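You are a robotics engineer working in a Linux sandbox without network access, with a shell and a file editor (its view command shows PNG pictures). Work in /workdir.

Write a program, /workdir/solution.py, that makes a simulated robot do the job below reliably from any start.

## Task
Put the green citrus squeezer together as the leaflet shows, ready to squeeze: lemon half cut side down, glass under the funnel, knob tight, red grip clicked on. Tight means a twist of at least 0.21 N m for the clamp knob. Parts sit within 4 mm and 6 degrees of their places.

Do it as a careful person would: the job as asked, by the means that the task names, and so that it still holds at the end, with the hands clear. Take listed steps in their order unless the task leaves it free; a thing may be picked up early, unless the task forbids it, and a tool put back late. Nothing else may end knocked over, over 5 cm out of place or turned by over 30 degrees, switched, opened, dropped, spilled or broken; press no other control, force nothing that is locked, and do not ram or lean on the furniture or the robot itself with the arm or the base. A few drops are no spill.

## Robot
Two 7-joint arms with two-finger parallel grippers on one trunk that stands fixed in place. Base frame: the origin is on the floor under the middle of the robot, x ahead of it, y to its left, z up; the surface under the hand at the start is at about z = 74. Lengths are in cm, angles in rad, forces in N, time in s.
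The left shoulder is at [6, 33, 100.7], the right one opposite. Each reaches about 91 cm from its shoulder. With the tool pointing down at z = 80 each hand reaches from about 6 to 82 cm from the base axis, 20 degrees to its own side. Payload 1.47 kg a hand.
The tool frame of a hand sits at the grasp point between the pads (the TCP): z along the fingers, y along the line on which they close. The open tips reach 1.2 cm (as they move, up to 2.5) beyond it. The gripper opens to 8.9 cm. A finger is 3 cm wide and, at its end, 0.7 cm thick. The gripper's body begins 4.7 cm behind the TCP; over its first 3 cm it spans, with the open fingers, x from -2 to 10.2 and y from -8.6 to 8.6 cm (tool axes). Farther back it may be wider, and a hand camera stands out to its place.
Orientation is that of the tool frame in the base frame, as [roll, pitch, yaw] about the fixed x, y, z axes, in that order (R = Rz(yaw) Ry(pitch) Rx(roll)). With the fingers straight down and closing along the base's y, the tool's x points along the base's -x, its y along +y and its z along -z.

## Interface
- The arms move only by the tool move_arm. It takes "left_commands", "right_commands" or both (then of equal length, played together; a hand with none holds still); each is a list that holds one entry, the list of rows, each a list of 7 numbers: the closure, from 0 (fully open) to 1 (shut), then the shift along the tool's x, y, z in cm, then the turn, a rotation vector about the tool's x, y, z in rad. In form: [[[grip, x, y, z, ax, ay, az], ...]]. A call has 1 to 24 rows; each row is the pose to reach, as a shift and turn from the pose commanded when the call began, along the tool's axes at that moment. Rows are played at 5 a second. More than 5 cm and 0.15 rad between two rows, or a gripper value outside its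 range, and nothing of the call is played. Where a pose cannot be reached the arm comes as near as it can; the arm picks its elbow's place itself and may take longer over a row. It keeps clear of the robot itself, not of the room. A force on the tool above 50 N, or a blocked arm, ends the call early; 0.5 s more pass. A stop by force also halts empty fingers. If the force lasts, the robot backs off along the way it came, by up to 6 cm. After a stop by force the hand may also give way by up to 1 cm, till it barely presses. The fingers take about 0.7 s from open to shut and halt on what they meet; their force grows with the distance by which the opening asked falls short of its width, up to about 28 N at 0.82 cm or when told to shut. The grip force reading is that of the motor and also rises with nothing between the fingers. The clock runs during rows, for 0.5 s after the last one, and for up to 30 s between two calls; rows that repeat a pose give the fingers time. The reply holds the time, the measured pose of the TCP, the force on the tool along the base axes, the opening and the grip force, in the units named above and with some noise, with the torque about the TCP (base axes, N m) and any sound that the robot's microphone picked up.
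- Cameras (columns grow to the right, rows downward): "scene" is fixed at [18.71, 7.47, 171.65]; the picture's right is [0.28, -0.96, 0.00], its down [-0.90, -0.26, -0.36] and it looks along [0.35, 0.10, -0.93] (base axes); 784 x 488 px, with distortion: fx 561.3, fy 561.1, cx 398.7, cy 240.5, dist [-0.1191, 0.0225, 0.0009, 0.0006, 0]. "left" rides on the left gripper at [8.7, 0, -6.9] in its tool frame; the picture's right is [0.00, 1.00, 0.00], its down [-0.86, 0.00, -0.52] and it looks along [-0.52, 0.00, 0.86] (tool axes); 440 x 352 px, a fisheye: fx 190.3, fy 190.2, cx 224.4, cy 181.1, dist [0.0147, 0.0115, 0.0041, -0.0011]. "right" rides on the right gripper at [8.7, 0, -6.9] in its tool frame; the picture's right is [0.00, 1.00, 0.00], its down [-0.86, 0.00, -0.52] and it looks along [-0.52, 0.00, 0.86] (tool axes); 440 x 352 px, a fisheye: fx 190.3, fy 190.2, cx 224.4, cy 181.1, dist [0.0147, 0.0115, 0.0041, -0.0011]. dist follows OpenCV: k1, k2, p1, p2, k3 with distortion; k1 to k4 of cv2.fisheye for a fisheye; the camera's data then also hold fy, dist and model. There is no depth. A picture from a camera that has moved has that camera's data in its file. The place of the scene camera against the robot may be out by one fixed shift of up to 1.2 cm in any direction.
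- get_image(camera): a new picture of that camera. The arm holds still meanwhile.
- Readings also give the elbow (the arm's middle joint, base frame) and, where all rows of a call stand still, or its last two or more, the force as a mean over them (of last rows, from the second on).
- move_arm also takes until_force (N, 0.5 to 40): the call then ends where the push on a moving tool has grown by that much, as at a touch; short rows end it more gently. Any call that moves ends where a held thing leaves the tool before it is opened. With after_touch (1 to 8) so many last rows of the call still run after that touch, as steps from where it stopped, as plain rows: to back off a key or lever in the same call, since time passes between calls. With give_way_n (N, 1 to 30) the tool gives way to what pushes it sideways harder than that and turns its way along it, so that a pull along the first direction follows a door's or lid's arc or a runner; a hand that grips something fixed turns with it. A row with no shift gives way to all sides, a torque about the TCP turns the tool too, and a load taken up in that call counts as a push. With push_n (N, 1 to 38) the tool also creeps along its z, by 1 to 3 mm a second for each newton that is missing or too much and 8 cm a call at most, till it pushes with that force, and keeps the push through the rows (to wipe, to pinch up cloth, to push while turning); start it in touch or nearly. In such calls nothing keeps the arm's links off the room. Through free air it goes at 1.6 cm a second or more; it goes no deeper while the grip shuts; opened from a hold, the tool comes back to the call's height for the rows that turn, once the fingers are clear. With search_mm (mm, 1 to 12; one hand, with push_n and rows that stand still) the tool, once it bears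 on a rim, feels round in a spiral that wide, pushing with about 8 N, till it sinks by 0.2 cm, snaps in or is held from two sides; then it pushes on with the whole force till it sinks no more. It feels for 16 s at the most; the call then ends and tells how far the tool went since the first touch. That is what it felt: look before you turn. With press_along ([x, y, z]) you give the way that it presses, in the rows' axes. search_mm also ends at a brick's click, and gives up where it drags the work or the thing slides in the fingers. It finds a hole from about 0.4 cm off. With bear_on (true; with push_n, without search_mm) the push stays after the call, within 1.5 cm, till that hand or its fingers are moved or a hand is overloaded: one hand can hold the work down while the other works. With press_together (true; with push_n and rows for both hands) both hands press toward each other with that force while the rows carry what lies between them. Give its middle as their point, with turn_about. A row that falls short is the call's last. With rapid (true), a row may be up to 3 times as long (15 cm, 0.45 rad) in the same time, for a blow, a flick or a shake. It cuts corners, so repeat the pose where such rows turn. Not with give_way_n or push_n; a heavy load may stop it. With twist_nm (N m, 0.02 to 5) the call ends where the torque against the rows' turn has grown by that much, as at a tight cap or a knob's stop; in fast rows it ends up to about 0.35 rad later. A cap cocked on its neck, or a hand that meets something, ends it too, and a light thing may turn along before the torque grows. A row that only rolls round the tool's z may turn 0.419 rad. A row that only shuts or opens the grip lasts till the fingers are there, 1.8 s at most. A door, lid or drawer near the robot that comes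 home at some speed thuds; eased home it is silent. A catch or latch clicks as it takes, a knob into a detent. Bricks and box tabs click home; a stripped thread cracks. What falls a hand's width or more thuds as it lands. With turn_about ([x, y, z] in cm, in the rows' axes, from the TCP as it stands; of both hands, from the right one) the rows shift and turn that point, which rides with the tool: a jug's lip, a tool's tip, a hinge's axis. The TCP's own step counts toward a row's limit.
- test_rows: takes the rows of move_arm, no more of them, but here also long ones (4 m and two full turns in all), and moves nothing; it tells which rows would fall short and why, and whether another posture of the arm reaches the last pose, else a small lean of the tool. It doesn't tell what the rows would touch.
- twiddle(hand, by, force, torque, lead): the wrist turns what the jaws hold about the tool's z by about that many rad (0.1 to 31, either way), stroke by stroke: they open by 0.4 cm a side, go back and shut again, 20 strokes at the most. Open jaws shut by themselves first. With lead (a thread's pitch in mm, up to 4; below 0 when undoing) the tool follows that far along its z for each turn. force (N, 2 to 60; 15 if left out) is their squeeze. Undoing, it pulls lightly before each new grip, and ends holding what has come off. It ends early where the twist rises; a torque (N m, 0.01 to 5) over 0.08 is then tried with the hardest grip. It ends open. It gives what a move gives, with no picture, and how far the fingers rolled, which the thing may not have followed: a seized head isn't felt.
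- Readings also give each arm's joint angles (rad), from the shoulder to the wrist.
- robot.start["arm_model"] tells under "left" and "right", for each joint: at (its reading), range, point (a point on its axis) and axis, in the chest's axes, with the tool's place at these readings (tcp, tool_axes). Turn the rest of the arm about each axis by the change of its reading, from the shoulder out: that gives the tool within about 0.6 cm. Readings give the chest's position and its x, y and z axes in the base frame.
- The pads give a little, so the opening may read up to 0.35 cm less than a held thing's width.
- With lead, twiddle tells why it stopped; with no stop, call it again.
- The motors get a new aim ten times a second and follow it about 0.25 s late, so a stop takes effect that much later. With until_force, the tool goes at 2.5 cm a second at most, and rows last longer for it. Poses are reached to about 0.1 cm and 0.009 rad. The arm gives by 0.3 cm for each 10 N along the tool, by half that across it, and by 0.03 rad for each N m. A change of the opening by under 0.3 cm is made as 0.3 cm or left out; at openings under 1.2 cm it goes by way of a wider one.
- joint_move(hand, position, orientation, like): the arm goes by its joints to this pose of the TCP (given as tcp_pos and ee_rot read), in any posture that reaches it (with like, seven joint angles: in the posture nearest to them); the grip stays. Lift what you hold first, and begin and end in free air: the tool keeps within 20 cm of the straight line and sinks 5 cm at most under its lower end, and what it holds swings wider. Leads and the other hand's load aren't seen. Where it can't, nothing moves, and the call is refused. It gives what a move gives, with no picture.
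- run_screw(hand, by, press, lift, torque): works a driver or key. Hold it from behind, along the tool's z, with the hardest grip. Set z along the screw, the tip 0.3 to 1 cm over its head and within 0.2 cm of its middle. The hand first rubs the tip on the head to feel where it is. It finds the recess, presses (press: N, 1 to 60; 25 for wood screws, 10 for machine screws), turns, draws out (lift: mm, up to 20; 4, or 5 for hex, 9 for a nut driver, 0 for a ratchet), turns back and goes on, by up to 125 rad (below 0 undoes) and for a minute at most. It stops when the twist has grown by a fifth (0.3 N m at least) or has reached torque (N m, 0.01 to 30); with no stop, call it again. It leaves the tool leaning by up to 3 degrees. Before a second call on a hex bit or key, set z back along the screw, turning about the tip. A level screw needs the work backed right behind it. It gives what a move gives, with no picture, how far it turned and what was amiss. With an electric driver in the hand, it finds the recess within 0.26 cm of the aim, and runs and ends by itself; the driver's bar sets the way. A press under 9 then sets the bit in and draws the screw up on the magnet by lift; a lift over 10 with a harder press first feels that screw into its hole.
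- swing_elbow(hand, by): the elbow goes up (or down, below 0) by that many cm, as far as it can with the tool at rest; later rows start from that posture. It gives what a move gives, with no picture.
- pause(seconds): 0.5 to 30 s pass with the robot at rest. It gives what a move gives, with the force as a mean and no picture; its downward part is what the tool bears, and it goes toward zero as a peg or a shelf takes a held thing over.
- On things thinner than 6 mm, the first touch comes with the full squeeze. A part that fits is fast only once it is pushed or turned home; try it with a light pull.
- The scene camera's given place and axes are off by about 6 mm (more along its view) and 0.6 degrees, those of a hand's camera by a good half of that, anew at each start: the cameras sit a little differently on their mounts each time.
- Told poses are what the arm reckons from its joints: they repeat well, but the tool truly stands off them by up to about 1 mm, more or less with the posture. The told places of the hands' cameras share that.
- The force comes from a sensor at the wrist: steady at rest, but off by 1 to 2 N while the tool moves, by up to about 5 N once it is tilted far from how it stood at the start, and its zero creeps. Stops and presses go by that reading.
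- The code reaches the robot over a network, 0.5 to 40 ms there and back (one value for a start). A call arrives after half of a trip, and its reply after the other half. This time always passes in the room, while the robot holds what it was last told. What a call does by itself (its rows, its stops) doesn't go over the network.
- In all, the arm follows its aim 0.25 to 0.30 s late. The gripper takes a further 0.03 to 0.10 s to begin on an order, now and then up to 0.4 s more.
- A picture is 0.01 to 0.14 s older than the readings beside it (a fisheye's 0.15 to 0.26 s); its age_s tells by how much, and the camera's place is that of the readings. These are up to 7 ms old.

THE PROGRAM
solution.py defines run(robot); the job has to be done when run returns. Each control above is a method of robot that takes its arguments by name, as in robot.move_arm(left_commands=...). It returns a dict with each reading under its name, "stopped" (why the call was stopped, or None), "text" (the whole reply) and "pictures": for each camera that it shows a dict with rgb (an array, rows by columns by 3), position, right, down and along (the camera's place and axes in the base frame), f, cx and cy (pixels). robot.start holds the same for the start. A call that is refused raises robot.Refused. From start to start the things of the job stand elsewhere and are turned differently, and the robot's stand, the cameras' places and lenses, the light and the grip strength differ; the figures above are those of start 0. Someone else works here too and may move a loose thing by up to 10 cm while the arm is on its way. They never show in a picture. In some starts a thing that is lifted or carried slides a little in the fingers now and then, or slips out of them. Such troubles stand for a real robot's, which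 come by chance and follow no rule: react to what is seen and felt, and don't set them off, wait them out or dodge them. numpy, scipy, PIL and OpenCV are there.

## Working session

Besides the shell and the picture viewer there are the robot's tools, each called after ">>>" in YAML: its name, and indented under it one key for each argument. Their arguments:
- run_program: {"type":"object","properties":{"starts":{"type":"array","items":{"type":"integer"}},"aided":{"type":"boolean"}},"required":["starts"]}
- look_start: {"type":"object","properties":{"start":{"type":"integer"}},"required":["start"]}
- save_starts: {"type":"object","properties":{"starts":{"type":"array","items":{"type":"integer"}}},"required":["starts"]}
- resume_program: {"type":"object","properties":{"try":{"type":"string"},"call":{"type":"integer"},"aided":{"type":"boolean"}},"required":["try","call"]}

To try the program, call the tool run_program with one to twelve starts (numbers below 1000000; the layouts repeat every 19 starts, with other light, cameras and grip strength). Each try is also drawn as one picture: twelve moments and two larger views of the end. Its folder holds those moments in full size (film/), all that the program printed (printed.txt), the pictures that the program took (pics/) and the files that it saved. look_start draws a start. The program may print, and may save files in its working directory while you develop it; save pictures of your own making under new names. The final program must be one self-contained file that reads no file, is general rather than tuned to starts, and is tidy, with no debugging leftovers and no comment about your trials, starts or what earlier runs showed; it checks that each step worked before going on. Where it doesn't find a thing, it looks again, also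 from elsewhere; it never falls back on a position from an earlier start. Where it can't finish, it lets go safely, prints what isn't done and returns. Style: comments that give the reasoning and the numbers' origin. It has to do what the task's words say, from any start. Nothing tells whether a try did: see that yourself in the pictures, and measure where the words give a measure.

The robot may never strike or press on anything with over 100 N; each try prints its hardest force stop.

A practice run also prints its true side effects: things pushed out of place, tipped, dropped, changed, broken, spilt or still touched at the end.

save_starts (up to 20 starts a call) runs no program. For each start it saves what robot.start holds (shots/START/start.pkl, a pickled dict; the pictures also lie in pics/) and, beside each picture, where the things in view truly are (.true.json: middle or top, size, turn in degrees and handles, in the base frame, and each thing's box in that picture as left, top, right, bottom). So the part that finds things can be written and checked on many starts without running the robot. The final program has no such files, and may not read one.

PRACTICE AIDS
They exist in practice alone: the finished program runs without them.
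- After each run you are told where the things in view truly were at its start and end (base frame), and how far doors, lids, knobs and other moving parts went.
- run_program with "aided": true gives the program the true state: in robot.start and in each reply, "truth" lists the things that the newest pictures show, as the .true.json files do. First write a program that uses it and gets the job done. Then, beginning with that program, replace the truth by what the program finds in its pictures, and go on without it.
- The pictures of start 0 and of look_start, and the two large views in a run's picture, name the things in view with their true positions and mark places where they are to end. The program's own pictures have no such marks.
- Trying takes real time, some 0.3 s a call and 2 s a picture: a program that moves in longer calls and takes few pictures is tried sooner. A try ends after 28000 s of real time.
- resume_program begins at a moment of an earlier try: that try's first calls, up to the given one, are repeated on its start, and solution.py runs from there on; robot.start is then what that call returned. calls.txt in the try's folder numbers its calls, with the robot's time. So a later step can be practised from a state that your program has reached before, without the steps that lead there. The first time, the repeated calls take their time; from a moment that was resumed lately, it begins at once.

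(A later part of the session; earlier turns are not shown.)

```bash
cd /workdir && cat src/85_watcher.py && cat dev/drv.py
```

```text
# ---------------------------------------------------------------- keeping track

class Moved(Stuck):
    """Things aren't where they were thought to be."""

    def __init__(self, things):
        super().__init__(" and ".join(f"the {t.kind}" for t in things) + " not where expected")
        self.things = things


class Blocked(Moved):
    """The way to a part is barred: it, or a thing near it, may be elsewhere by now."""


class Nudged(Stuck):
    """The stand is a few mm from where it was measured."""


class Watcher(Mover):
    """Finds the things of the job and keeps track of them."""

    def __init__(self, robot):
        super().__init__(robot)
        self.stand = self.others = self.top = None
        self.fitted, self.strayed = [], []  # the parts that are in place, and those that have had to be searched for
        self.jolted = False  # the stand may have been nudged since it was measured
        self.vain_searches = 0  # after each, the views are taken from elsewhere

    def snap(self, name):
        picture = super().snap(name)
        picture.loads = [Thing(t.kind, t.pose, t.carrier) for t in self.things if t.carrier]
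        return picture

    def overviews(self, turn=0.0):
        """Four views from above all that stands on the table; between them they show the arms' whole reach."""
        for hand, (x, y, azimuth) in product(HANDS, ((52, 32, -0.7), (56, 6, -1.0))):
            target = np.array([x, y * side(hand), TABLE])
            for picture in self.look(hand, target, 41, self.radial(hand, target) + (azimuth + turn) * side(hand), 0):
                yield TopView(picture)

    def hand_for(self, point):
        """The hand on that side, unless it is full."""
        hand = HANDS[int(point[1] < 5)]
        return other(hand) if self.load(hand) else hand

    def closer_views(self, points, distance=23, turn=0.0):
        """Two views of each group of these points."""
        points = np.array(points)
        while len(points):
            near = np.linalg.norm(points[:, None, :2] - points[:, :2], axis=2) < 15
            group = near[near.sum(1).argmax()]
            target = np.r_[(points[group].min(0) + points[group].max(0))[:2] / 2, TABLE + 1]
            points, hand = points[~group], self.hand_for(target)
            for azimuth in (0.5 + turn, 1.8 + turn):
                for picture in self.look(hand, target, distance, self.radial(hand, target) + azimuth * side(hand), 0):
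                    yield TopView(picture)

    def survey(self):
        """Find stand and leaflet from above, learn on the stand how the cameras sit, then find the parts."""
        for hand in HANDS:
            self.line(hand, shifted(self.tool(hand), max(0, CLEAR_HEIGHT + 4 - self.tool(hand)[2, 3]) * EZ))
        for turn in (0.0, 0.0, 1.6, -1.2):
            try:
                overviews, closer = self.find_landmarks(turn), self.learn_mounts()
                views = [TopView(view.picture) for view in overviews] + closer  # laid out anew with the true mounts
                break
            except Stuck:
                self.note("TROUBLE", "survey")
                self.rise()
        else:
            raise Stuck("the stand wasn't found")
        for leaflet in (t for t in self.things if t.kind == "leaflet"):
            measure(on_table(leaflet, 0.7, 0.02), [v.picture for v in views], [self.stand])
        self.things += self.find([kind for kind, _, _ in STEPS], views)
        self.see_clutter(views)
        self.top = max(patches(table_top(views), 0), key=np.sum)

    def rise(self, height=CLEAR_HEIGHT):
        """Take the hands up, feeling their way, as what stands near them isn't known."""
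        for hand in HANDS:
            tool = self.tool(hand)
            if tool[2, 3] < height - 1:
                self.feel(hand, (height - tool[2, 3]) * unit(EZ - 0.3 * tool[:3, 2]), force=6)

    def find_landmarks(self, turn):
        unseen = Shape(1, 3).block(rectangle(30, 100, -50, 70), 0, 25, weight=0)
        self.things = [Thing("other", pose((0, 0, TABLE)), shape=unseen)]
        for hand in HANDS:
            self.park(hand, afresh=True)
        views = list(self.overviews(turn))
        self.stand, leaflet = views and find_stand(views), views and find_leaflet(views)
        if not self.stand or not leaflet or leaflet.pose[0, 3] < self.stand.pose[0, 3]:
            raise Stuck("the stand isn't in sight with the leaflet behind it")
        for view in views:
            self.expect_stand(view.picture)
        self.things, self.others = [self.stand, leaflet], None
        self.wall = leaflet.pose[0, 3] + 17  # its strut needs that much table behind it
        self.see_clutter(views)
        return views

    def expect_stand(self, picture):
        """Before the mounts are known a picture may show the stand 1.5 cm off; beyond that it has been moved."""
        stand = Thing("stand", self.stand.pose)
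        if measure(on_table(stand, 0.8, 0.04), [picture], []) < 0.3 and support(stand, [picture], [])[1] > 60:
            raise Moved([self.stand])

    @property
    def known(self):
        return [t for t in self.things if t is not self.others]

    def see_clutter(self, views):
        self.things, self.others = self.known, clutter(views, self.known)
        self.things.append(self.others)

    def learn_mounts(self):
        """Each camera looks at the stand from four sides."""
        pictures, target = [], apply(self.stand.pose, (2.5, 0, 9))
        for hand, (azimuth, tilt) in product(HANDS[::-1], ((-1.5, 0), (-0.5, 0.5), (0.5, 0.1), (1.5, 0.5))):
            for picture in self.look(hand, target, 25, self.radial(hand, target) + azimuth * side(hand), tilt, 2.5):
                self.expect_stand(picture)
                pictures.append(picture)
        for camera in self.cameras.values():
            camera.fix = np.eye(4)
        calibrate([on_table(self.stand, 1, 0.05)] + [open_fingers(hand) for hand in HANDS], pictures, [self.stand],
                  list(self.cameras.values()), 0.6)
        agreeing = [p.camera.name for p in pictures if support(self.stand, [p], [])[0] > 0.42]
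        self.note("calibrated", np.array([support(self.stand, [p], [])[0] for p in pictures]))
        if len(agreeing) < len(pictures) or min(map(agreeing.count, HANDS)) < 2:
            raise Stuck("the views of the stand don't agree")
        return [TopView(picture) for picture in pictures]

    def find(self, kinds, views, dropped=False):
        """Find parts in the views; go closer where they show a find dimly, or a spot that may be a missing part."""
        def dim(place):
            return max(view.worth(place, view.seen) for view in views) < 4.5

        sure, left, visited = [], list(kinds), [np.zeros(3)]
        for _ in range(4):
            scores = find_parts(left, views, self.known + sure, dropped)
            found, places = sure + list(scores), [part.middle for part in scores]
            if len(found) < len(kinds):
                places += [spot.middle for spot in spots(views, self.known + found) if spot.radius < 12]
            places = list(filter(dim, places)) + [part.middle for part in scores if lodged(part)]
            places = [p for p in places if np.linalg.norm(p - visited, axis=1).min() > 6]
            if not places:
                break
            for part in (p for p, score in scores.items() if score > 0.4 and not dim(p.middle) and not lodged(p)):
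                sure.append(part)
                left.remove(part.kind)
            views += self.closer_views(places, turn=-1.0 * dropped)
            visited += places
        for part in found:
            if part.kind == "grip" or (part.kind == "knob" and dropped):
                face(part, [v.picture for v in views], self.known + found)
        return found

    def search(self, lost):
        """Find things anew: round where they were, then all over the table, then once more from other sides.

        What isn't found is kept as clutter only; returns whether all were found.
        """
        if self.stand in lost:
            self.search_stand(nearby=False)
        self.rise(TABLE + 14)  # the fingers then pass over the head, the tallest part, wherever it now stands
        lost = [t for t in lost if t is not self.stand]
        self.strayed += lost
        self.things = [t for t in self.things if t not in lost]
        places, views, turn = [t.middle for t in lost], [], wrap(0.6 * self.vain_searches, 2.2)
        for more in (self.closer_views(places, 30, turn), self.overviews(turn),
                     self.closer_views(places, 25, turn - 1.6), self.overviews(turn + 1.6)):
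            views += more if lost else ()
            self.follow_shoves(views)
            for found in self.find([t.kind for t in lost], views, dropped=True) if lost and views else ():
                alike = [t for t in lost if t.kind == found.kind]
                thing = min(alike, key=lambda t: np.linalg.norm(t.middle - found.middle))
                upended = found.kind in PANS and found.pose[2, 2] < 0  # only a touch is trusted with that
                thing.pose = found.pose @ end_for_end(found.kind) if upended else found.pose
                lost.remove(thing)
                self.things.append(thing)
                heaps = self.others.shape
                apart = np.linalg.norm((heaps.skin - thing.middle)[:, :2], axis=1)
                heaps.skin = heaps.skin[apart > thing.shape.ball[1] + 1]
        if lost and views:
            self.vain_searches += 1
            self.see_clutter(views)
        return not lost

    def follow_shoves(self, views):
        """A part that falls may shove its neighbours by a cm or two."""
        for thing in (t for t in self.loose if t.kind != "leaflet" and t.carrier is None):
            seen, others = Thing(thing.kind, thing.pose), [t for t in self.things if t is not thing]
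            pictures = [view.picture for view in views if view.worth(thing.middle, view.seen) > 4.5]
            before = support(seen, pictures, others)[0]
            if len(pictures) > 1 and measure(on_table(seen, 0.9, 0.2), pictures, others) > max(0.45, 1.5 * before):
                self.note("SHOVED", thing.kind, before, seen.middle - thing.middle)
                thing.pose = seen.pose

    def search_stand(self, nearby=True):
        """Measure the stand anew: from three sides where it stood, or else from high above."""
        if nearby:
            seen = self.built()
            pictures, doubt = self.inspect(self.stand, 25, (-1.2, 0, 1.2)), on_table(seen, 0.4, 0.04)
            score = measure(doubt, pictures, self.loose)
            self.note("restand", len(pictures), score, doubt.x[[0, 1, 5]])
            if score > 0.5:
                return self.move_stand(seen.pose)
        self.rise()
        reach = Shape(1, 2).lathe([(11, 0), (11, 24)], weight=0)  # all that the column may now stand in
        self.things.append(Thing("other", self.stand.pose, shape=reach))
        try:
            for turn in (0.0, -1.6, 1.2):
                stand = find_stand(list(self.closer_views([self.stand.middle], 41, turn)), self.built().shape)
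                if stand:
                    self.move_stand(stand.pose)
                    self.jolted = True
                    return
        finally:
            self.things.pop()
        raise Stuck("the stand is nowhere to be seen")

    def built(self):
        """The stand with what the fitted parts hide of it."""
        parts = [(t.shape, inv(self.stand.pose) @ t.pose) for t in self.fitted]
        return Thing("stand", self.stand.pose, shape=self.stand.shape.covered_by(parts))

    @property
    def loose(self):
        return [t for t in self.known if t is not self.stand and t not in self.fitted]

    def crowd(self, part):
        """The part, and the loose parts that a hand reaching for it could meet, the nearest first."""
        near = [t for t in self.loose if t.kind != "leaflet" and np.linalg.norm(t.middle - part.middle) < 10]
        return sorted({part, *near}, key=lambda t: np.linalg.norm(t.middle - part.middle))

    def move_stand(self, to):
        change, self.jolted = to @ inv(self.stand.pose), False
        for thing in [self.stand] + self.fitted:
            thing.pose = change @ thing.pose

    def check_stand(self, picture):
        """One picture measures the stand to about 2 mm: enough to tell that it has been moved or nudged."""
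        seen = Thing("stand", self.stand.pose)
        doubt = Unknown(seen, (0.3, 0.3, 0.02, 0, 0, 0.03), pose(seen.pose[:3, 3]))
        others = [t for t in self.things if t is not self.stand]
        score, (before, outline) = measure(doubt, [picture], others), support(self.stand, [picture], others)
        self.note("stand", before, score, outline, doubt.x[[0, 1, 5]])
        if outline > 60 and score < 0.35:
            raise Moved([self.stand])
        if outline > 60 and before < 0.6 * score and np.linalg.norm(doubt.x * (1, 1, 0, 0, 0, 6)) > 0.25:
            self.jolted = True
            raise Nudged("the stand has been nudged")

    def check_loose(self, picture, but):
        """Anything loose near the hand that the picture should show, and doesn't, may now stand in its way.

        In its place even the polished rod has 30 % of its outline on edges; chance gives an empty place up to 20 %.
        """
        gone = []
        for thing in self.loose + [self.stand]:
            if np.linalg.norm((thing.middle - but.middle)[:2]) < 22 and thing is not but and thing.kind != "leaflet":
                score, outline = support(thing, [picture], self.things, 1.5)
                self.note("  near", thing.kind, score, outline)
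                gone += [thing] * bool(outline > 40 and score < 0.29)
        if gone:
            raise Moved(gone)

    def note(self, *what):
        pass

    def inspect(self, thing, distance=20, azimuths=(-0.8, 0.8)):
        """Pictures of a thing from several sides, taken by the hand that is free and nearer."""
        target = thing.middle
        hands = sorted(HANDS, key=lambda h: (bool(self.load(h)), np.linalg.norm(self.tool(h)[:3, 3] - target)))
        pictures = []
        for hand, azimuth in product(hands, azimuths):
            if len(pictures) < len(azimuths):
                pictures += self.look(hand, target, distance, self.radial(hand, target) + azimuth * side(hand), 0.5)
        return pictures
from rec import *
import traceback,os
Picture.taken=0
def fmt(x):
    if isinstance(x,np.ndarray) and x.shape==(4,4): return '['+' '.join('%.2f'%v for v in x[:3,3])+' | '+' '.join('%.1f'%v for v in np.degrees(rotvec(x[:3,:3])))+']'
    if isinstance(x,np.ndarray) and x.ndim: return '['+' '.join('%.2f'%v for v in x.ravel())+']'
    if isinstance(x,(float,np.floating,np.ndarray)): return '%.2f'%x
    return str(x)
class Dev(Job):
    tag=''
    def note(s,*w):
        with open('notes.txt','a') as f: print(f'{s.robot.n:4d} p{Picture.taken:<3d} {s.reply["clock"]:6.0f}',*map(fmt,w),file=f)
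        if w[0] in('TROUBLE','SLID'): print(s.robot.n,s.tag,*[fmt(x)[:60] for x in w[1:]])
< truncated lines 294-307 >
...])-m)); return f"true-mine {fmt(np.array(t['centre'])-m)} yaw {t['yaw']} tilt {t['tilt']}"
        return ''
    def check_hold(s,part,p):
        try: super().check_hold(part,p)
        finally: s.note('      ',s.true(part))
    def check_part(s,part,p):
        try: super().check_part(part,p)
        finally: s.note('      ',s.true(part))
    def check_seated(s,part,p):
        try: return super().check_seated(part,p)
        finally: s.note('      ',s.true(part),'| stand',s.true(s.stand))
    def reach_for(s,part,ways):
        w=super().reach_for(part,ways); h,g=w.hand,w.grasp; T=s.tool(h); s.note('reach',part.kind,h,GRASPS[part.kind].index(g),len(ways),T[:3,3],'tilt',np.degrees(np.arccos(-T[2,2])),'cost',w.cost); return w
    def save(s,k):
        r=s.robot; s.robot=None; rep=s.reply; s.reply={a:b for a,b in rep.items() if a!='pictures'}; s.n=r.n; s.taken=Picture.taken
        sh=[(t,t.shape) for t in s.things if t.kind in SHAPES]
        for t,_ in sh: t.shape=None
        pickle.dump(s,open(f'state_{k}.pkl','wb')); s.robot=r; s.reply=rep
        for t,x in sh: t.shape=x
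        s.note('== state',k,'call',r.n,'cpu',round(time.process_time()))
def resume(robot,state):
    j=pickle.load(open(state,'rb')); j.robot=Counter(robot,j.n); j.reply=robot.start; Picture.taken=j.taken; j.grasp=None; j.__dict__.setdefault('reseated',[]); j.__dict__.setdefault('barred',[]); j.__dict__.setdefault('strayed',[]); j.__dict__.setdefault('unconfirmed',[]); j.__dict__.setdefault('tight',False); j.__dict__.setdefault('vain_searches',0)
    for t in j.things: t.shape=t.shape or SHAPES[t.kind]
    return j
def go(robot,state=None,upto=12):
    j=resume(robot,state) if state else Dev(Counter(robot))
    pickle.dump({k:v for k,v in robot.start.items() if k!='pictures'},open('start.pkl','wb'))
    try:
        if not state:
            j.tag='survey'; j.survey(); j.note('found',*[t.kind for t in j.things]); j.save(0)
        for k in range(len(j.fitted),upto):
            j.tag=f'{k}{STEPS[k][0]}'; j.advance(); j.save(k+1)
        j.withdraw()
        print('DONE' if not j.undone() else j.undone()[:2],j.reply['clock'],'cpu',round(time.process_time()))
    except Stuck as e: print('STUCK',j.tag,j.robot.n,e); j.withdraw()
    except Exception: print('CRASH',j.tag,j.robot.n,traceback.format_exc()[-700:])
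def pics(run):
    d=f'/workdir/runs/{run}/'
    class R: start=pickle.load(open(d+'start.pkl','rb'))
    b=Mover(R); P={}
    import glob
    for f in [open(x,'rb') for x in sorted(glob.glob(d+'pics*.pkl'))]:
        while True:
            try: e=pickle.load(f)
            except EOFError: break
            b.reply=e['read']; cam=Camera(e['cam']); cam.fix=e['fix'].get(e['cam'],np.eye(4))
            p=Picture(e['pic'],cam,{h:b.tool(h) for h in HANDS},{h:b.gap(h) for h in HANDS},{h:b.whole_arm(h) for h in HANDS})
            p.tag=e['tag']; p.truth=e['truth']; p.read=e['read']; p.things=[Thing(*t) for t in e['things']]; p.loads=[t for t in p.things if t.carrier]; p.call=e['call']; P[e['n']]=p
    return b,P
class Dropper(Dev):
    drops=()
    def do(s,c,**a):
        if c=='move_arm':
            for h in HANDS:
                rows=a.get(h+'_commands'); p=s.load(h)
                if rows and p and p.kind in s.drops and len(rows[0])>=10 and 'until_force' not in a:
                    s.drops.remove(p.kind); rows=rows[0]; k=int(s.rng.integers(3,min(12,len(rows)-3)))
                    a[h+'_commands']=[[r if i<k else [max(0,1-(s.grasp.width+0.8)/FULL_GAP)]+r[1:] for i,r in enumerate(rows[:k+2])]]
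                    r=super().do(c,**a); s.note('DROP',p.kind,k,s.tool(h)[:3,3]); s.reply[h+'_gripper_force']=0; return r
        return super().do(c,**a)
    def truth_of(s,kind):
        return [(t['centre'],t['yaw'],t['tilt']) for t in s.robot.truth or [] if NAMES.get(t['name'])==kind]
def drop_test(robot,kinds):
    j=Dropper(Counter(robot)); j.drops=list(kinds); j.rng=np.random.default_rng(int(time.time()*1e3)%10000)
    pickle.dump({k:v for k,v in robot.start.items() if k!='pictures'},open('start.pkl','wb'))
    j.tag='survey'; j.survey(); j.note('found',*[t.kind for t in j.things]); j.save(0)
    for n,kind in enumerate(kinds):
        j.tag='drop '+kind
        try:
            part=[t for t in j.loose if t.kind==kind][0]
            host,place=[(h,p) for k,h,p in STEPS if k==kind][0]
            step=Step(part,j.stand,place if host=='stand' else pose((CUP_AXIS,0,11.65)))
            j.fetch(step); h=part.carrier
            cost=j.seat_costs(step,h,[inv(part.pose)],j.grasp.width)[0]
            j.travel(h,[step.tool_at(step.lead+1.5,step.turns[i],inv(part.pose)) for i in np.argsort(cost)[:3]])
            j.set_down(part); print(kind,'not dropped')
        except Slipped:
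            at=part.middle; ps=list(j.closer_views([at],30)); tr=j.truth_of(kind)
            j.note('LANDED',kind,at,tr); print(kind,round(at[2]-74),[(t[0][2],t[2]) for t in tr],end='; ')
            j.things.remove(part); j.see_clutter(ps+list(j.overviews()))
        except Exception as e: print(kind,'ERR',repr(e)[:60],end='; ')
    j.withdraw()
def again(robot,state,upto=12):
    """survey afresh from a resumed moment"""
    j=resume(robot,state); j.closure=dict.fromkeys(HANDS,0.0); j.rise(); j.fitted=[]
    st=pickle.load(open(os.path.dirname(state)+'/start.pkl','rb')); pickle.dump(st,open('start.pkl','wb'))
    for c in j.cameras.values(): c.fix=np.eye(4)
    try:
        j.tag='survey'; j.survey(); j.note('found',*[t.kind for t in j.things]); j.save(0)
        for k in range(upto):
            j.tag=f'{k}{STEPS[k][0]}'; j.advance(); j.save(k+1)
        j.withdraw(); print('DONE' if not j.undone() else j.undone()[:2],j.reply['clock'],'cpu',round(time.process_time()))
    except Stuck as e: print('STUCK',j.tag,j.robot.n,e); j.withdraw()
    except Exception: print('CRASH',j.tag,j.robot.n,traceback.format_exc()[-700:])
def flip_test(robot,state,kind,upto):
    import lib
    j=resume(robot,state); pickle.dump(pickle.load(open(os.path.dirname(state)+'/start.pkl','rb')),open('start.pkl','wb')); j.tag='flip'
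    part=[t for t in j.loose if t.kind==kind][0]
    for lean in (20,35,10,45):
        costs={h:[0 if g.at[2,2]>-0.55 and g.cost<DETOUR else 1e3 for g in GRASPS[kind]] for h in HANDS}
        j.pick(part,[w for w in j.ways_to_take(part,part.pose,costs) if w.cost<100][:8])
        keep=lib.puttings; flipped=FALLEN[kind][0]; r=LEANS[kind][0]
        lib.puttings=lambda k:[(shifted(turned_about(flipped,s*r*EX,s*np.radians(lean)*EY),h*EZ),flipped) for s in (1,-1) for h in (6,8,10,12,14)]
        h=part.carrier; places=sorted(j.places_to_put(part,None),key=lambda p:p[0])[:6]; j.travel(h,[p[1] for p in places])
        part.pose,part.carrier=j.tool(h)@part.pose,None; j.jaws(h,FULL_GAP); j.stand_still(h); j.line(h,shifted(j.tool(h),6*EZ)); lib.puttings=keep
        j.search([part]); j.note('after flip',part.pose,j.true(part)); j.save(20)
        if 'tilt 180' in j.true(part): break
    for k in range(len(j.fitted),upto):
        j.tag=f'{k}{STEPS[k][0]}'; j.advance(); j.save(k+1)
    j.withdraw(); print('END',j.reply['clock'])
class Fixed:
    def __init__(s,k): s.k=k
    def integers(s,a,b): return s.k
def head_drop(robot,state,k=3,upto=9,kind='head'):
    j=resume(robot,state); j.__class__=Dropper; j.drops=[kind]; j.rng=Fixed(k)
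    pickle.dump(pickle.load(open(os.path.dirname(state)+'/start.pkl','rb')),open('start.pkl','wb'))
    try:
        for k in range(len(j.fitted),upto):
            j.tag=f'{k}{STEPS[k][0]}'; j.advance(); j.save(k+1)
        j.withdraw(); print('END',j.reply['clock'],'cpu',round(time.process_time()))
    except Stuck as e: print('STUCK',j.tag,j.robot.n,e); j.withdraw()
    except Exception: print('CRASH',j.tag,j.robot.n,traceback.format_exc()[-700:])
class Stress(Dev):
    """drops each part once, somewhere on the way to its seat"""
    armed=None; todo=(); depth=0
    def insert(s,step):
        if len(s.fitted) in s.todo: s.armed=step; s.todo.remove(len(s.fitted))
        try: return super().insert(step)
        finally: s.armed=None
    def drive(s,hand,path,room,opening=None,rest=0):
        if s.armed and s.load(hand):
            s.armed=None; p=s.load(hand)
            rows=[T for a,b in zip([s.tool(hand)]+path,path) for T in straight(a,b,2.5,0.12)]
            k=int(len(rows)*s.rng.uniform(*s.span)); k=min(max(k,2),len(rows)-1)
            if k>3: Body.play(s,hand,rows[:k-3])
            here=s.tool(hand); st=[np.r_[T[:3,3],rotvec(T[:3,:3])] for T in (inv(here)@T for T in rows[max(k-3,0):k+1])]
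            op=max(0,1-(s.grasp.width+0.8)/FULL_GAP)
            s.do('move_arm',**{hand+'_commands':[[[s.closure[hand] if i<len(st)-2 else op,*map(float,x)] for i,x in enumerate(st)]]})
            s.note('DROP',p.kind,k,len(rows),apply(inv(s.stand.pose),s.tool(hand)[:3,3])); s.dropped=p.kind
            s.let_go(hand); raise Slipped([p])
        return super().drive(hand,path,room,opening,rest)
    def recover(s,trouble):
        try: return super().recover(trouble)
        finally:
            kind=STEPS[min(len(s.fitted),11)][0]
            for t in s.robot.truth or []:
                if NAMES.get(t['name'])==kind: s.note('   LIES',kind,apply(inv(s.stand.pose),np.array(t['centre'])),t['tilt'])
            if isinstance(trouble,Slipped) and s.robot.n>0: s.save('drop%d'%len(s.fitted))
    def note(s,*w):
        with open('notes.txt','a') as f: print(f'{s.robot.n:4d} p{Picture.taken:<3d} {s.reply["clock"]:6.0f}',*map(fmt,w),file=f)
def stress(robot,state=None,todo=range(12),span=(0.3,1.0),upto=12):
    j=resume(robot,state) if state else Stress(Counter(robot)); j.__class__=Stress
    j.todo=list(todo); j.span=span; j.rng=np.random.default_rng(int(time.time()*1e3)%10000); log=[]
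    pickle.dump(pickle.load(open(os.path.dirname(state)+'/start.pkl','rb')) if state else {k:v for k,v in robot.start.items() if k!='pictures'},open('start.pkl','wb'))
    try:
        if not state: j.tag='survey'; j.survey(); j.save(0)
        for k in range(len(j.fitted),upto):
            j.tag=f'{k}{STEPS[k][0]}'; n=j.robot.n; j.advance(); j.save(k+1); log.append(f'{STEPS[k][0]}:{j.robot.n-n}')
        j.withdraw(); print('DONE' if not j.undone() else j.undone()[:2],*log)
    except Stuck as e: j.save('stuck'); print('STUCK',j.tag,j.robot.n,e,*log); j.withdraw()
    except Exception: print('CRASH',j.tag,j.robot.n,traceback.format_exc()[-700:])
class Lodger(Stress):
    """lets each part go from a small height over the foot's edge, the foot, or a loose neighbour"""
    def drive(s,*a,**k): return Dev.drive(s,*a,**k)
    def spots_for(s,p):
        r=p.shape.ball[1]; out=[]
        plate=SILHOUETTES['stand'].points; plate=apply(s.stand.pose,plate[np.abs(plate[:,2]-1.33)<0.02]); mid=plate.mean(0)
        near=[t for t in s.loose if t is not p and t.kind in('dish','strainer','bracket','knob','rod','grip','lemon','head','sleeve')]
        for _ in range(40):
            if s.rng.random()<s.foot or not near:
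                e=plate[s.rng.integers(len(plate))]; out.append(e+unit(e-mid)*r*s.rng.uniform(-0.7,0.6))
            else:
                t=near[s.rng.integers(len(near))]; sk=apply(t.pose,t.shape.skin); sk=sk[sk[:,2]<TABLE+3]; d=heading(s.rng.uniform(0,7)); e=sk[(sk@d).argmax()]
                out.append(np.r_[(e+d*r*s.rng.uniform(0.2,0.7))[:2],min(sk[:,2].max(),TABLE+2.5)])
        return out
    def insert(s,step):
        if len(s.fitted) not in s.todo: return Dev.insert(s,step)
        s.todo.remove(len(s.fitted)); p=step.part; h=p.carrier; room=s.room(h,parked=True); goals=[]
        for place in s.spots_for(p):
            lies=rests(p.kind)[0]; centred=pose(-apply(lies,p.shape.ball[0])*(1,1,0))
            tools=[yawed(k*np.pi/6,place+EZ*s.rng.uniform(0.7,1.5))@centred@lies@inv(p.pose) for k in s.rng.permutation(12)]
            c=ease(s.arms[h],s.rest[h],[pick_stops(t) for t in tools],room,s.grasp.opening)
            for t,x in zip(tools,c):
                if x<5 and room.tree.query(apply(t@p.pose,p.shape.skin))[0].min()>0.5: goals.append(t); break
            if len(goals)>4: break
        s.travel(h,goals); s.note('DROP',p.kind,apply(inv(s.stand.pose),s.tool(h)[:3,3])); s.let_go(h); s.stand_still(h); raise Slipped([p])
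def lodge(robot,state=None,todo=range(12),upto=12,foot=0.65):
    j=resume(robot,state) if state else Lodger(Counter(robot)); j.__class__=Lodger
    j.todo=list(todo); j.foot=foot; j.rng=np.random.default_rng(int(time.time()*1e3)%10000); log=[]
    pickle.dump(pickle.load(open(os.path.dirname(state)+'/start.pkl','rb')) if state else {k:v for k,v in robot.start.items() if k!='pictures'},open('start.pkl','wb'))
    try:
        if not state: j.tag='survey'; j.survey(); j.save(0)
        for k in range(len(j.fitted),upto):
            j.tag=f'{k}{STEPS[k][0]}'; n=j.robot.n; j.advance(); j.save(k+1); log.append(f'{STEPS[k][0]}:{j.robot.n-n}')
        j.withdraw(); print('DONE' if not j.undone() else j.undone()[:2],*log)
    except Stuck as e: j.save('stuck'); print('STUCK',j.tag,j.robot.n,e,*log); j.withdraw()
    except Exception: print('CRASH',j.tag,j.robot.n,traceback.format_exc()[-700:])
def gather(robot,count=7):
    """puts parts in awkward places and only records views of them"""
    j=Lodger(Counter(robot)); j.foot=0.6; j.rng=np.random.default_rng(int(time.time()*1e3)%10000)
    pickle.dump({k:v for k,v in robot.start.items() if k!='pictures'},open('start.pkl','wb'))
    j.tag='survey'; j.survey(); j.save(0); cases=[]
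    kinds=['lemon']+list(j.rng.permutation(['dish','glass','sleeve','bracket','funnel','strainer','knob','rod','grip','head','bracket']))
    for kind in list(dict.fromkeys(kinds))[:count]:
        j.tag='drop '+kind
        try:
            part=[t for t in j.loose if t.kind==kind][0]; j.todo=[0]
            j.pick(part,j.ways_to_take(part,part.pose,{h:np.zeros(len(GRASPS[kind])) for h in HANDS})[:8])
            j.insert(Step(part,j.stand,np.eye(4)))
        except Slipped:
            j.rise(TABLE+14); j.things.remove(part); at=part.middle; n=Picture.taken
            views=list(j.closer_views([at],30))+list(j.closer_views([at],25,-1.6))
            tr=min((t for t in j.robot.truth if NAMES.get(t['name'])==kind),key=lambda t:np.linalg.norm(np.array(t['centre'])-at))
            cases.append((kind,list(range(n+1,Picture.taken+1)),tr)); pickle.dump(cases,open('cases.pkl','wb')); print(kind,round(tr['centre'][2]-74,1),tr['tilt'],end='; ')
            part.pose=shifted(part.pose,np.array(tr['centre'])-part.middle); j.things.append(Thing('other',part.pose,shape=Shape().lathe([(part.shape.ball[1],0),(part.shape.ball[1],part.shape.ball[0][2]*2+1)],weight=0)))
            j.things[-1].pose=pose(np.r_[tr['centre'][:2],TABLE]); j.things[-1].shape.points=np.zeros((1,3)); j.things[-1].kind='leaflet'
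        except Exception as e:
            print(kind,'ERR',repr(e)[:60],end='; ')
            if any(j.load(h) for h in HANDS): break
    j.withdraw()
```

>>> run_program:
  starts: [148,149,150,151,152,153]

```text
start 148: the program ran to its end; ended at 1198 s after 577 calls; force stops 0; side effects: none; picture: runs/083_start148/film.png
truly, at the start (base frame, cm): squeezer stand middle [65.6, -5.0, 85.8], turned -160.0 degrees; drip dish middle [57.2, 9.8, 74.7], turned 3.0 degrees; juice glass middle [47.9, 17.4, 76.8], turned -167.0 degrees; spacer sleeve middle [47.9, -13.7, 76.4], turned -174.0 degrees; spacer sleeve middle [49.6, 33.0, 76.4], turned 1.0 degrees; funnel bracket middle [61.2, 30.9, 74.9], turned 55.0 degrees; juice funnel middle [70.6, 10.5, 76.2], turned -79.0 degrees; round strainer middle [65.8, -25.7, 74.8], turned 132.0 degrees; small lemon half middle [47.4, -1.9, 75.7], turned -3.0 degrees; squeezer head middle [47.5, -25.9, 78.1], turned 170.0 degrees; lever rod middle [73.6, -24.6, 74.7], turned 84.0 degrees; clamp knob middle [56.3, -18.6, 75.0], turned -165.0 degrees; lever grip middle [38.5, -27.1, 75.2], turned -1.0 degrees
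truly, at the end (base frame, cm): squeezer stand middle [65.6, -5.0, 85.8], turned -160.0 degrees; drip dish middle [65.1, -3.6, 76.1], turned 37.0 degrees; juice glass middle [65.2, -3.5, 78.5], turned -117.0 degrees; spacer sleeve middle [67.2, -9.4, 81.2], turned 114.0 degrees; spacer sleeve middle [67.2, -9.4, 87.8], turned 171.0 degrees; funnel bracket middle [65.7, -5.3, 84.5], turned -160.0 degrees; juice funnel middle [65.1, -3.6, 84.4], turned 166.0 degrees; round strainer middle [65.2, -3.7, 86.7], turned -28.0 degrees; small lemon half middle [65.1, -3.5, 87.8], turned 151.0 degrees; squeezer head middle [65.3, -5.9, 94.3], turned -160.0 degrees; lever rod middle [63.6, -8.1, 101.0], turned -39.0 degrees; clamp knob middle [67.2, -9.4, 97.2], turned 97.0 degrees; lever grip middle [64.4, -10.3, 106.8], turned 95.0 degrees; mill paddle middle [45.2, 56.0, 78.7], turned -90.0 degrees; crank knob middle [46.2, 45.5, 75.6], turned -90.0 degrees; thumb nut middle [55.2, 52.0, 74.6], turned -90.0 degrees
The squeezer is ready.

start 149: the program ran to its end; ended at 1146 s after 544 calls; force stops 0; side effects: none; picture: runs/083_start149/film.png
truly, at the start (base frame, cm): squeezer stand middle [57.8, 6.3, 85.8], turned -82.0 degrees; drip dish middle [71.6, 19.6, 74.7], turned 94.0 degrees; juice glass middle [51.0, 37.6, 76.8], turned 6.0 degrees; spacer sleeve middle [48.6, 23.3, 76.4], turned 159.0 degrees; spacer sleeve middle [42.6, 6.7, 76.4], turned 17.0 degrees; funnel bracket middle [51.1, 48.3, 74.9], turned 87.0 degrees; juice funnel middle [73.3, 3.7, 76.2], turned -53.0 degrees; round strainer middle [51.8, -12.5, 74.8], turned -112.0 degrees; small lemon half middle [39.9, -4.6, 75.7], turned -30.0 degrees; squeezer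 head middle [48.0, -25.1, 78.1], turned -129.0 degrees; lever rod middle [67.1, -16.0, 74.7], turned 87.0 degrees; clamp knob middle [59.8, -21.1, 75.0], turned 119.0 degrees; lever grip middle [60.0, -12.2, 75.2], turned -154.0 degrees
truly, at the end (base frame, cm): squeezer stand middle [57.8, 6.3, 85.8], turned -82.0 degrees; drip dish middle [56.3, 6.2, 76.1], turned 12.0 degrees; juice glass middle [56.3, 6.2, 78.5], turned -151.0 degrees; spacer sleeve middle [62.4, 7.0, 87.8], turned -58.0 degrees; spacer sleeve middle [62.4, 7.1, 81.2], turned 83.0 degrees; funnel bracket middle [58.1, 6.4, 84.5], turned -82.0 degrees; juice funnel middle [56.4, 6.2, 84.4], turned -16.0 degrees; round strainer middle [56.5, 6.2, 86.7], turned 73.0 degrees; small lemon half middle [56.4, 6.2, 87.8], turned -112.0 degrees; squeezer head middle [58.7, 5.9, 94.3], turned -82.0 degrees; lever rod middle [60.5, 3.7, 101.0], turned 84.0 degrees; clamp knob middle [62.4, 7.0, 97.2], turned 97.0 degrees; lever grip middle [62.8, 4.1, 106.8], turned -96.0 degrees; crank knob middle [46.2, 55.5, 75.6], turned -90.0 degrees; mill paddle middle [45.2, 66.0, 78.7], turned -90.0 degrees; crown nut middle [55.2, 55.5, 74.8], turned -90.0 degrees
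The squeezer is ready.

start 150: the program ran to its end; ended at 141 s after 55 calls; force stops 0; side effects: none; picture: runs/083_start150/film.png
truly, at the start (base frame, cm): squeezer stand middle [54.9, 0.3, 85.8], turned -91.0 degrees; drip dish middle [45.2, 17.7, 74.7], turned -160.0 degrees; juice glass middle [44.5, 35.8, 76.8], turned -108.0 degrees; spacer sleeve middle [44.3, -10.2, 76.4], turned 16.0 degrees; spacer sleeve middle [35.4, 2.4, 76.4], turned -128.0 degrees; funnel bracket middle [64.7, 29.9, 74.9], turned 16.0 degrees; juice funnel middle [63.3, 13.7, 76.2], turned 37.0 degrees; round strainer middle [35.6, -32.1, 74.8], turned 101.0 degrees; small lemon half middle [64.6, -11.4, 75.7], turned 93.0 degrees; squeezer head middle [46.2, -25.1, 78.1], turned -163.0 degrees; lever rod middle [71.3, -28.1, 74.7], turned 104.0 degrees; clamp knob middle [52.2, -13.3, 75.0], turned -111.0 degrees; lever grip middle [58.4, -17.7, 75.2], turned 31.0 degrees
truly, at the end (base frame, cm): squeezer stand middle [48.5, 6.8, 85.8], turned -89.0 degrees; drip dish middle [45.2, 17.7, 74.7], turned -160.0 degrees; juice glass middle [44.5, 35.8, 76.8], turned -108.0 degrees; spacer sleeve middle [44.3, -10.2, 76.4], turned 16.0 degrees; spacer sleeve middle [35.4, 2.4, 76.4], turned -128.0 degrees; funnel bracket middle [64.7, 29.9, 74.9], turned 16.0 degrees; juice funnel middle [63.3, 13.7, 76.2], turned 37.0 degrees; round strainer middle [35.6, -32.1, 74.8], turned 101.0 degrees; small lemon half middle [64.6, -11.4, 75.7], turned 93.0 degrees; squeezer head middle [46.2, -25.1, 78.1], turned -163.0 degrees; lever rod middle [71.3, -28.1, 74.7], turned 104.0 degrees; clamp knob middle [52.2, -13.3, 75.0], turned -111.0 degrees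; lever grip middle [58.4, -17.7, 75.2], turned 31.0 degrees; mill paddle middle [40.2, 56.0, 78.7], turned -90.0 degrees; crank knob middle [41.2, 45.5, 75.6], turned -90.0 degrees; thumb nut middle [50.2, 52.0, 74.6], turned -90.0 degrees
Stopped: the stand wasn't found.
Not done: dish not fitted, glass not fitted, sleeve not fitted, bracket not fitted, funnel not fitted, strainer not fitted, lemon not fitted, sleeve not fitted, head not fitted, knob not fitted, rod not fitted, grip not fitted, knob not tight, grip not clicked on

start 151: the program ran to its end; ended at 1247 s after 609 calls; force stops 0; side effects: none; picture: runs/083_start151/film.png
truly, at the start (base frame, cm): squeezer stand middle [63.2, 5.0, 85.8], turned -90.0 degrees; drip dish middle [49.5, 9.6, 74.7], turned 90.0 degrees; juice glass middle [72.0, 38.4, 76.8], turned 93.0 degrees; spacer sleeve middle [68.4, 19.0, 76.4], turned 2.0 degrees; spacer sleeve middle [51.2, -1.3, 76.4], turned 166.0 degrees; funnel bracket middle [77.5, 23.9, 74.9], turned -87.0 degrees; juice funnel middle [51.4, 42.5, 76.2], turned 174.0 degrees; round strainer middle [77.9, 2.7, 74.8], turned -79.0 degrees; small lemon half middle [54.9, -23.9, 75.7], turned 173.0 degrees; squeezer head middle [54.3, -12.6, 78.1], turned 59.0 degrees; lever rod middle [81.4, -18.0, 74.7], turned 85.0 degrees; clamp knob middle [67.9, -7.8, 75.0], turned 104.0 degrees; lever grip middle [45.1, -0.7, 75.2], turned -14.0 degrees; crank knob middle [51.2, 50.5, 75.6], turned -90.0 degrees; crown nut middle [60.2, 50.5, 74.8], turned -90.0 degrees; mill paddle middle [50.2, 61.0, 78.7], turned -90.0 degrees
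truly, at the end (base frame, cm): squeezer stand middle [63.4, 4.9, 85.8], turned -90.0 degrees; drip dish middle [62.0, 4.9, 76.1], turned 105.0 degrees; juice glass middle [62.1, 4.9, 78.5], turned 93.0 degrees; spacer sleeve middle [68.1, 4.9, 87.8], turned 91.0 degrees; spacer sleeve middle [68.2, 4.8, 81.2], turned -179.0 degrees; funnel bracket middle [63.7, 4.9, 84.5], turned -90.0 degrees; juice funnel middle [62.0, 4.8, 84.4], turned 23.0 degrees; round strainer middle [62.0, 4.8, 86.7], turned -80.0 degrees; small lemon half middle [62.0, 4.9, 87.8], turned -69.0 degrees; squeezer head middle [64.2, 4.3, 94.3], turned -90.0 degrees; lever rod middle [65.7, 1.9, 101.0], turned 29.0 degrees; clamp knob middle [68.1, 4.9, 97.2], turned 97.0 degrees; lever grip middle [68.0, 1.9, 106.8], turned 101.0 degrees; crank knob middle [51.2, 50.5, 75.6], turned -90.0 degrees; mill paddle middle [50.2, 61.0, 78.7], turned -90.0 degrees; crown nut middle [60.2, 50.5, 74.8], turned -90.0 degrees
The squeezer is ready.

start 152: the program ran to its end; ended at 1083 s after 531 calls; force stops 0; side effects: none; picture: runs/083_start152/film.png
truly, at the start (base frame, cm): squeezer stand middle [57.6, 10.0, 85.8], turned -87.0 degrees; drip dish middle [40.8, 22.4, 74.7], turned 119.0 degrees; juice glass middle [38.8, 44.5, 76.8], turned 64.0 degrees; spacer sleeve middle [66.4, 32.8, 76.4], turned 38.0 degrees; spacer sleeve middle [49.8, 21.1, 76.4], turned -106.0 degrees; funnel bracket middle [52.4, 47.2, 74.9], turned 87.0 degrees; juice funnel middle [57.9, 34.1, 76.2], turned -44.0 degrees; round strainer middle [36.4, -17.1, 74.8], turned 117.0 degrees; small lemon half middle [45.3, -11.2, 75.7], turned 104.0 degrees; squeezer head middle [53.2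, -2.5, 78.1], turned -95.0 degrees; lever rod middle [60.6, -15.5, 74.7], turned 69.0 degrees; clamp knob middle [40.6, 2.9, 75.0], turned 63.0 degrees; lever grip middle [66.3, -5.0, 75.2], turned 137.0 degrees
truly, at the end (base frame, cm): squeezer stand middle [57.6, 10.0, 85.8], turned -88.0 degrees; drip dish middle [56.1, 9.9, 76.1], turned -178.0 degrees; juice glass middle [56.1, 9.9, 78.5], turned 156.0 degrees; spacer sleeve middle [62.3, 10.2, 87.8], turned -37.0 degrees; spacer sleeve middle [62.4, 10.2, 81.2], turned -44.0 degrees; funnel bracket middle [57.9, 10.0, 84.5], turned -88.0 degrees; juice funnel middle [56.2, 9.9, 84.4], turned -102.0 degrees; round strainer middle [56.2, 10.0, 86.7], turned 90.0 degrees; small lemon half middle [56.1, 9.9, 87.8], turned 76.0 degrees; squeezer head middle [58.4, 9.5, 94.3], turned -88.0 degrees; lever rod middle [60.0, 7.1, 101.0], turned 92.0 degrees; clamp knob middle [62.3, 10.2, 97.2], turned 153.0 degrees; lever grip middle [62.3, 7.2, 106.8], turned -88.0 degrees; crank knob middle [41.2, 60.5, 75.6], turned -90.0 degrees; crown nut middle [50.2, 60.5, 74.8], turned -90.0 degrees; mill paddle middle [40.2, 71.0, 78.7], turned -90.0 degrees
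The squeezer is ready.

start 153: the program ran to its end; ended at 1255 s after 589 calls; force stops 0; side effects: none; picture: runs/083_start153/film.png
truly, at the start (base frame, cm): squeezer stand middle [58.6, 4.5, 85.8], turned -97.0 degrees; drip dish middle [44.9, 1.8, 74.7], turned 105.0 degrees; juice glass middle [49.8, 27.3, 76.8], turned -48.0 degrees; spacer sleeve middle [47.7, 38.9, 76.4], turned 107.0 degrees; spacer sleeve middle [74.4, 15.4, 76.4], turned 47.0 degrees; funnel bracket middle [62.2, 37.4, 74.9], turned -151.0 degrees; juice funnel middle [65.2, 21.9, 76.2], turned 64.0 degrees; round strainer middle [78.0, 0.6, 74.8], turned -25.0 degrees; small lemon half middle [47.2, -17.1, 75.7], turned 7.0 degrees; squeezer head middle [58.3, -15.1, 78.1], turned -4.0 degrees; lever rod middle [83.1, -21.3, 74.7], turned 113.0 degrees; clamp knob middle [43.0, -29.4, 75.0], turned -56.0 degrees; lever grip middle [52.1, -26.9, 75.2], turned -85.0 degrees; crank knob middle [51.2, 50.5, 75.6], turned -90.0 degrees; crown nut middle [60.2, 50.5, 74.8], turned -90.0 degrees
truly, at the end (base frame, cm): squeezer stand middle [58.7, 4.6, 85.8], turned -98.0 degrees; drip dish middle [57.3, 4.8, 76.1], turned 157.0 degrees; juice glass middle [57.4, 4.9, 78.5], turned 19.0 degrees; spacer sleeve middle [63.4, 3.9, 87.8], turned -20.0 degrees; spacer sleeve middle [63.4, 3.9, 81.2], turned 27.0 degrees; funnel bracket middle [59.0, 4.5, 84.5], turned -98.0 degrees; juice funnel middle [57.3, 4.8, 84.4], turned -5.0 degrees; round strainer middle [57.3, 4.8, 86.7], turned -4.0 degrees; small lemon half middle [57.4, 4.7, 87.8], turned -164.0 degrees; squeezer head middle [59.5, 3.9, 94.3], turned -98.0 degrees; lever rod middle [60.6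, 1.2, 101.0], turned 100.0 degrees; clamp knob middle [63.4, 3.9, 97.2], turned -25.0 degrees; lever grip middle [62.9, 0.9, 106.8], turned -93.0 degrees; crank knob middle [51.2, 50.5, 75.6], turned -90.0 degrees; mill paddle middle [50.2, 61.0, 78.7], turned -90.0 degrees; crown nut middle [60.2, 50.5, 74.8], turned -90.0 degrees
The squeezer is ready.
```

View /workdir/runs/083_start150/film.png

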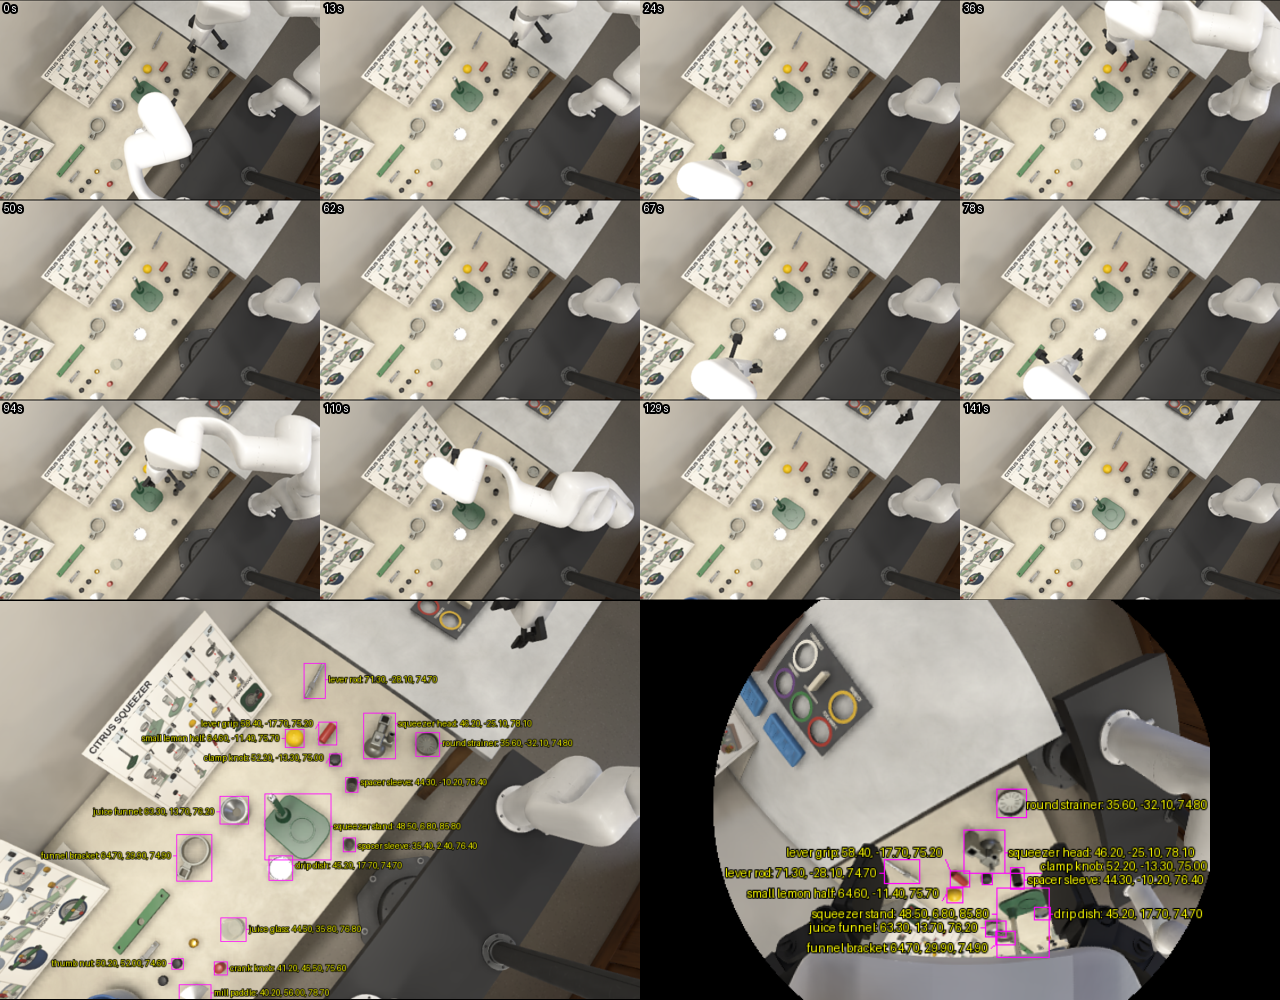

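```bash
cd /workdir && ls runs/083_start150 runs/083_start150/pics | head -80; cut -c1-200 runs/083_start150/calls.txt
```

```text
runs/083_start150:
calls.txt
film
film.png
pics
printed.txt
solution.py

runs/083_start150/pics:
000_left.json
000_left.png
000_right.json
000_right.png
000_scene.json
000_scene.png
013_left.json
013_left.png
015_left.json
015_left.png
019_right.json
019_right.png
022_right.json
022_right.png
026_left.json
026_left.png
028_left.json
028_left.png
032_right.json
032_right.png
035_right.json
035_right.png
041_left.json
041_left.png
044_left.json
044_left.png
051_right.json
051_right.png
054_right.json
054_right.png
058_right.json
058_right.png
065_left.json
065_left.png
067_left.json
067_left.png
071_right.json
071_right.png
074_right.json
074_right.png
1 0.8 s move_arm
2 1.8 s move_arm
3 7.2 s move_arm
4 11.2 s move_arm
5 12.6 s joint_move
6 18.0 s move_arm
7 22.0 s move_arm
8 24.2 s move_arm
9 24.2 s get_image
10 27.2 s move_arm
11 27.3 s get_image
12 31.0 s move_arm
13 33.2 s move_arm
14 33.3 s get_image
15 36.3 s move_arm
16 36.3 s get_image
17 41.1 s move_arm
18 43.3 s move_arm
19 43.4 s get_image
20 46.3 s move_arm
21 46.4 s get_image
22 50.1 s move_arm
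23 52.4 s move_arm
24 52.4 s get_image
25 55.4 s move_arm
26 55.4 s get_image
27 61.6 s move_arm
28 67.1 s move_arm
29 70.0 s move_arm
30 70.1 s get_image
31 72.9 s move_arm
32 72.9 s get_image
33 78.5 s move_arm
34 82.4 s move_arm
35 88.6 s move_arm
36 91.5 s move_arm
37 91.6 s get_image
38 94.4 s move_arm
39 94.5 s get_image
40 101.6 s move_arm
41 104.5 s move_arm
42 104.6 s get_image
43 109.6 s move_arm
44 114.8 s move_arm
45 118.4 s joint_move
46 121.0 s move_arm
47 121.0 s get_image
48 124.4 s move_arm
49 124.4 s get_image
50 128.6 s move_arm
51 132.0 s move_arm
52 132.0 s get_image
53 135.5 s move_arm
54 135.5 s get_image
55 140.6 s move_arm
```

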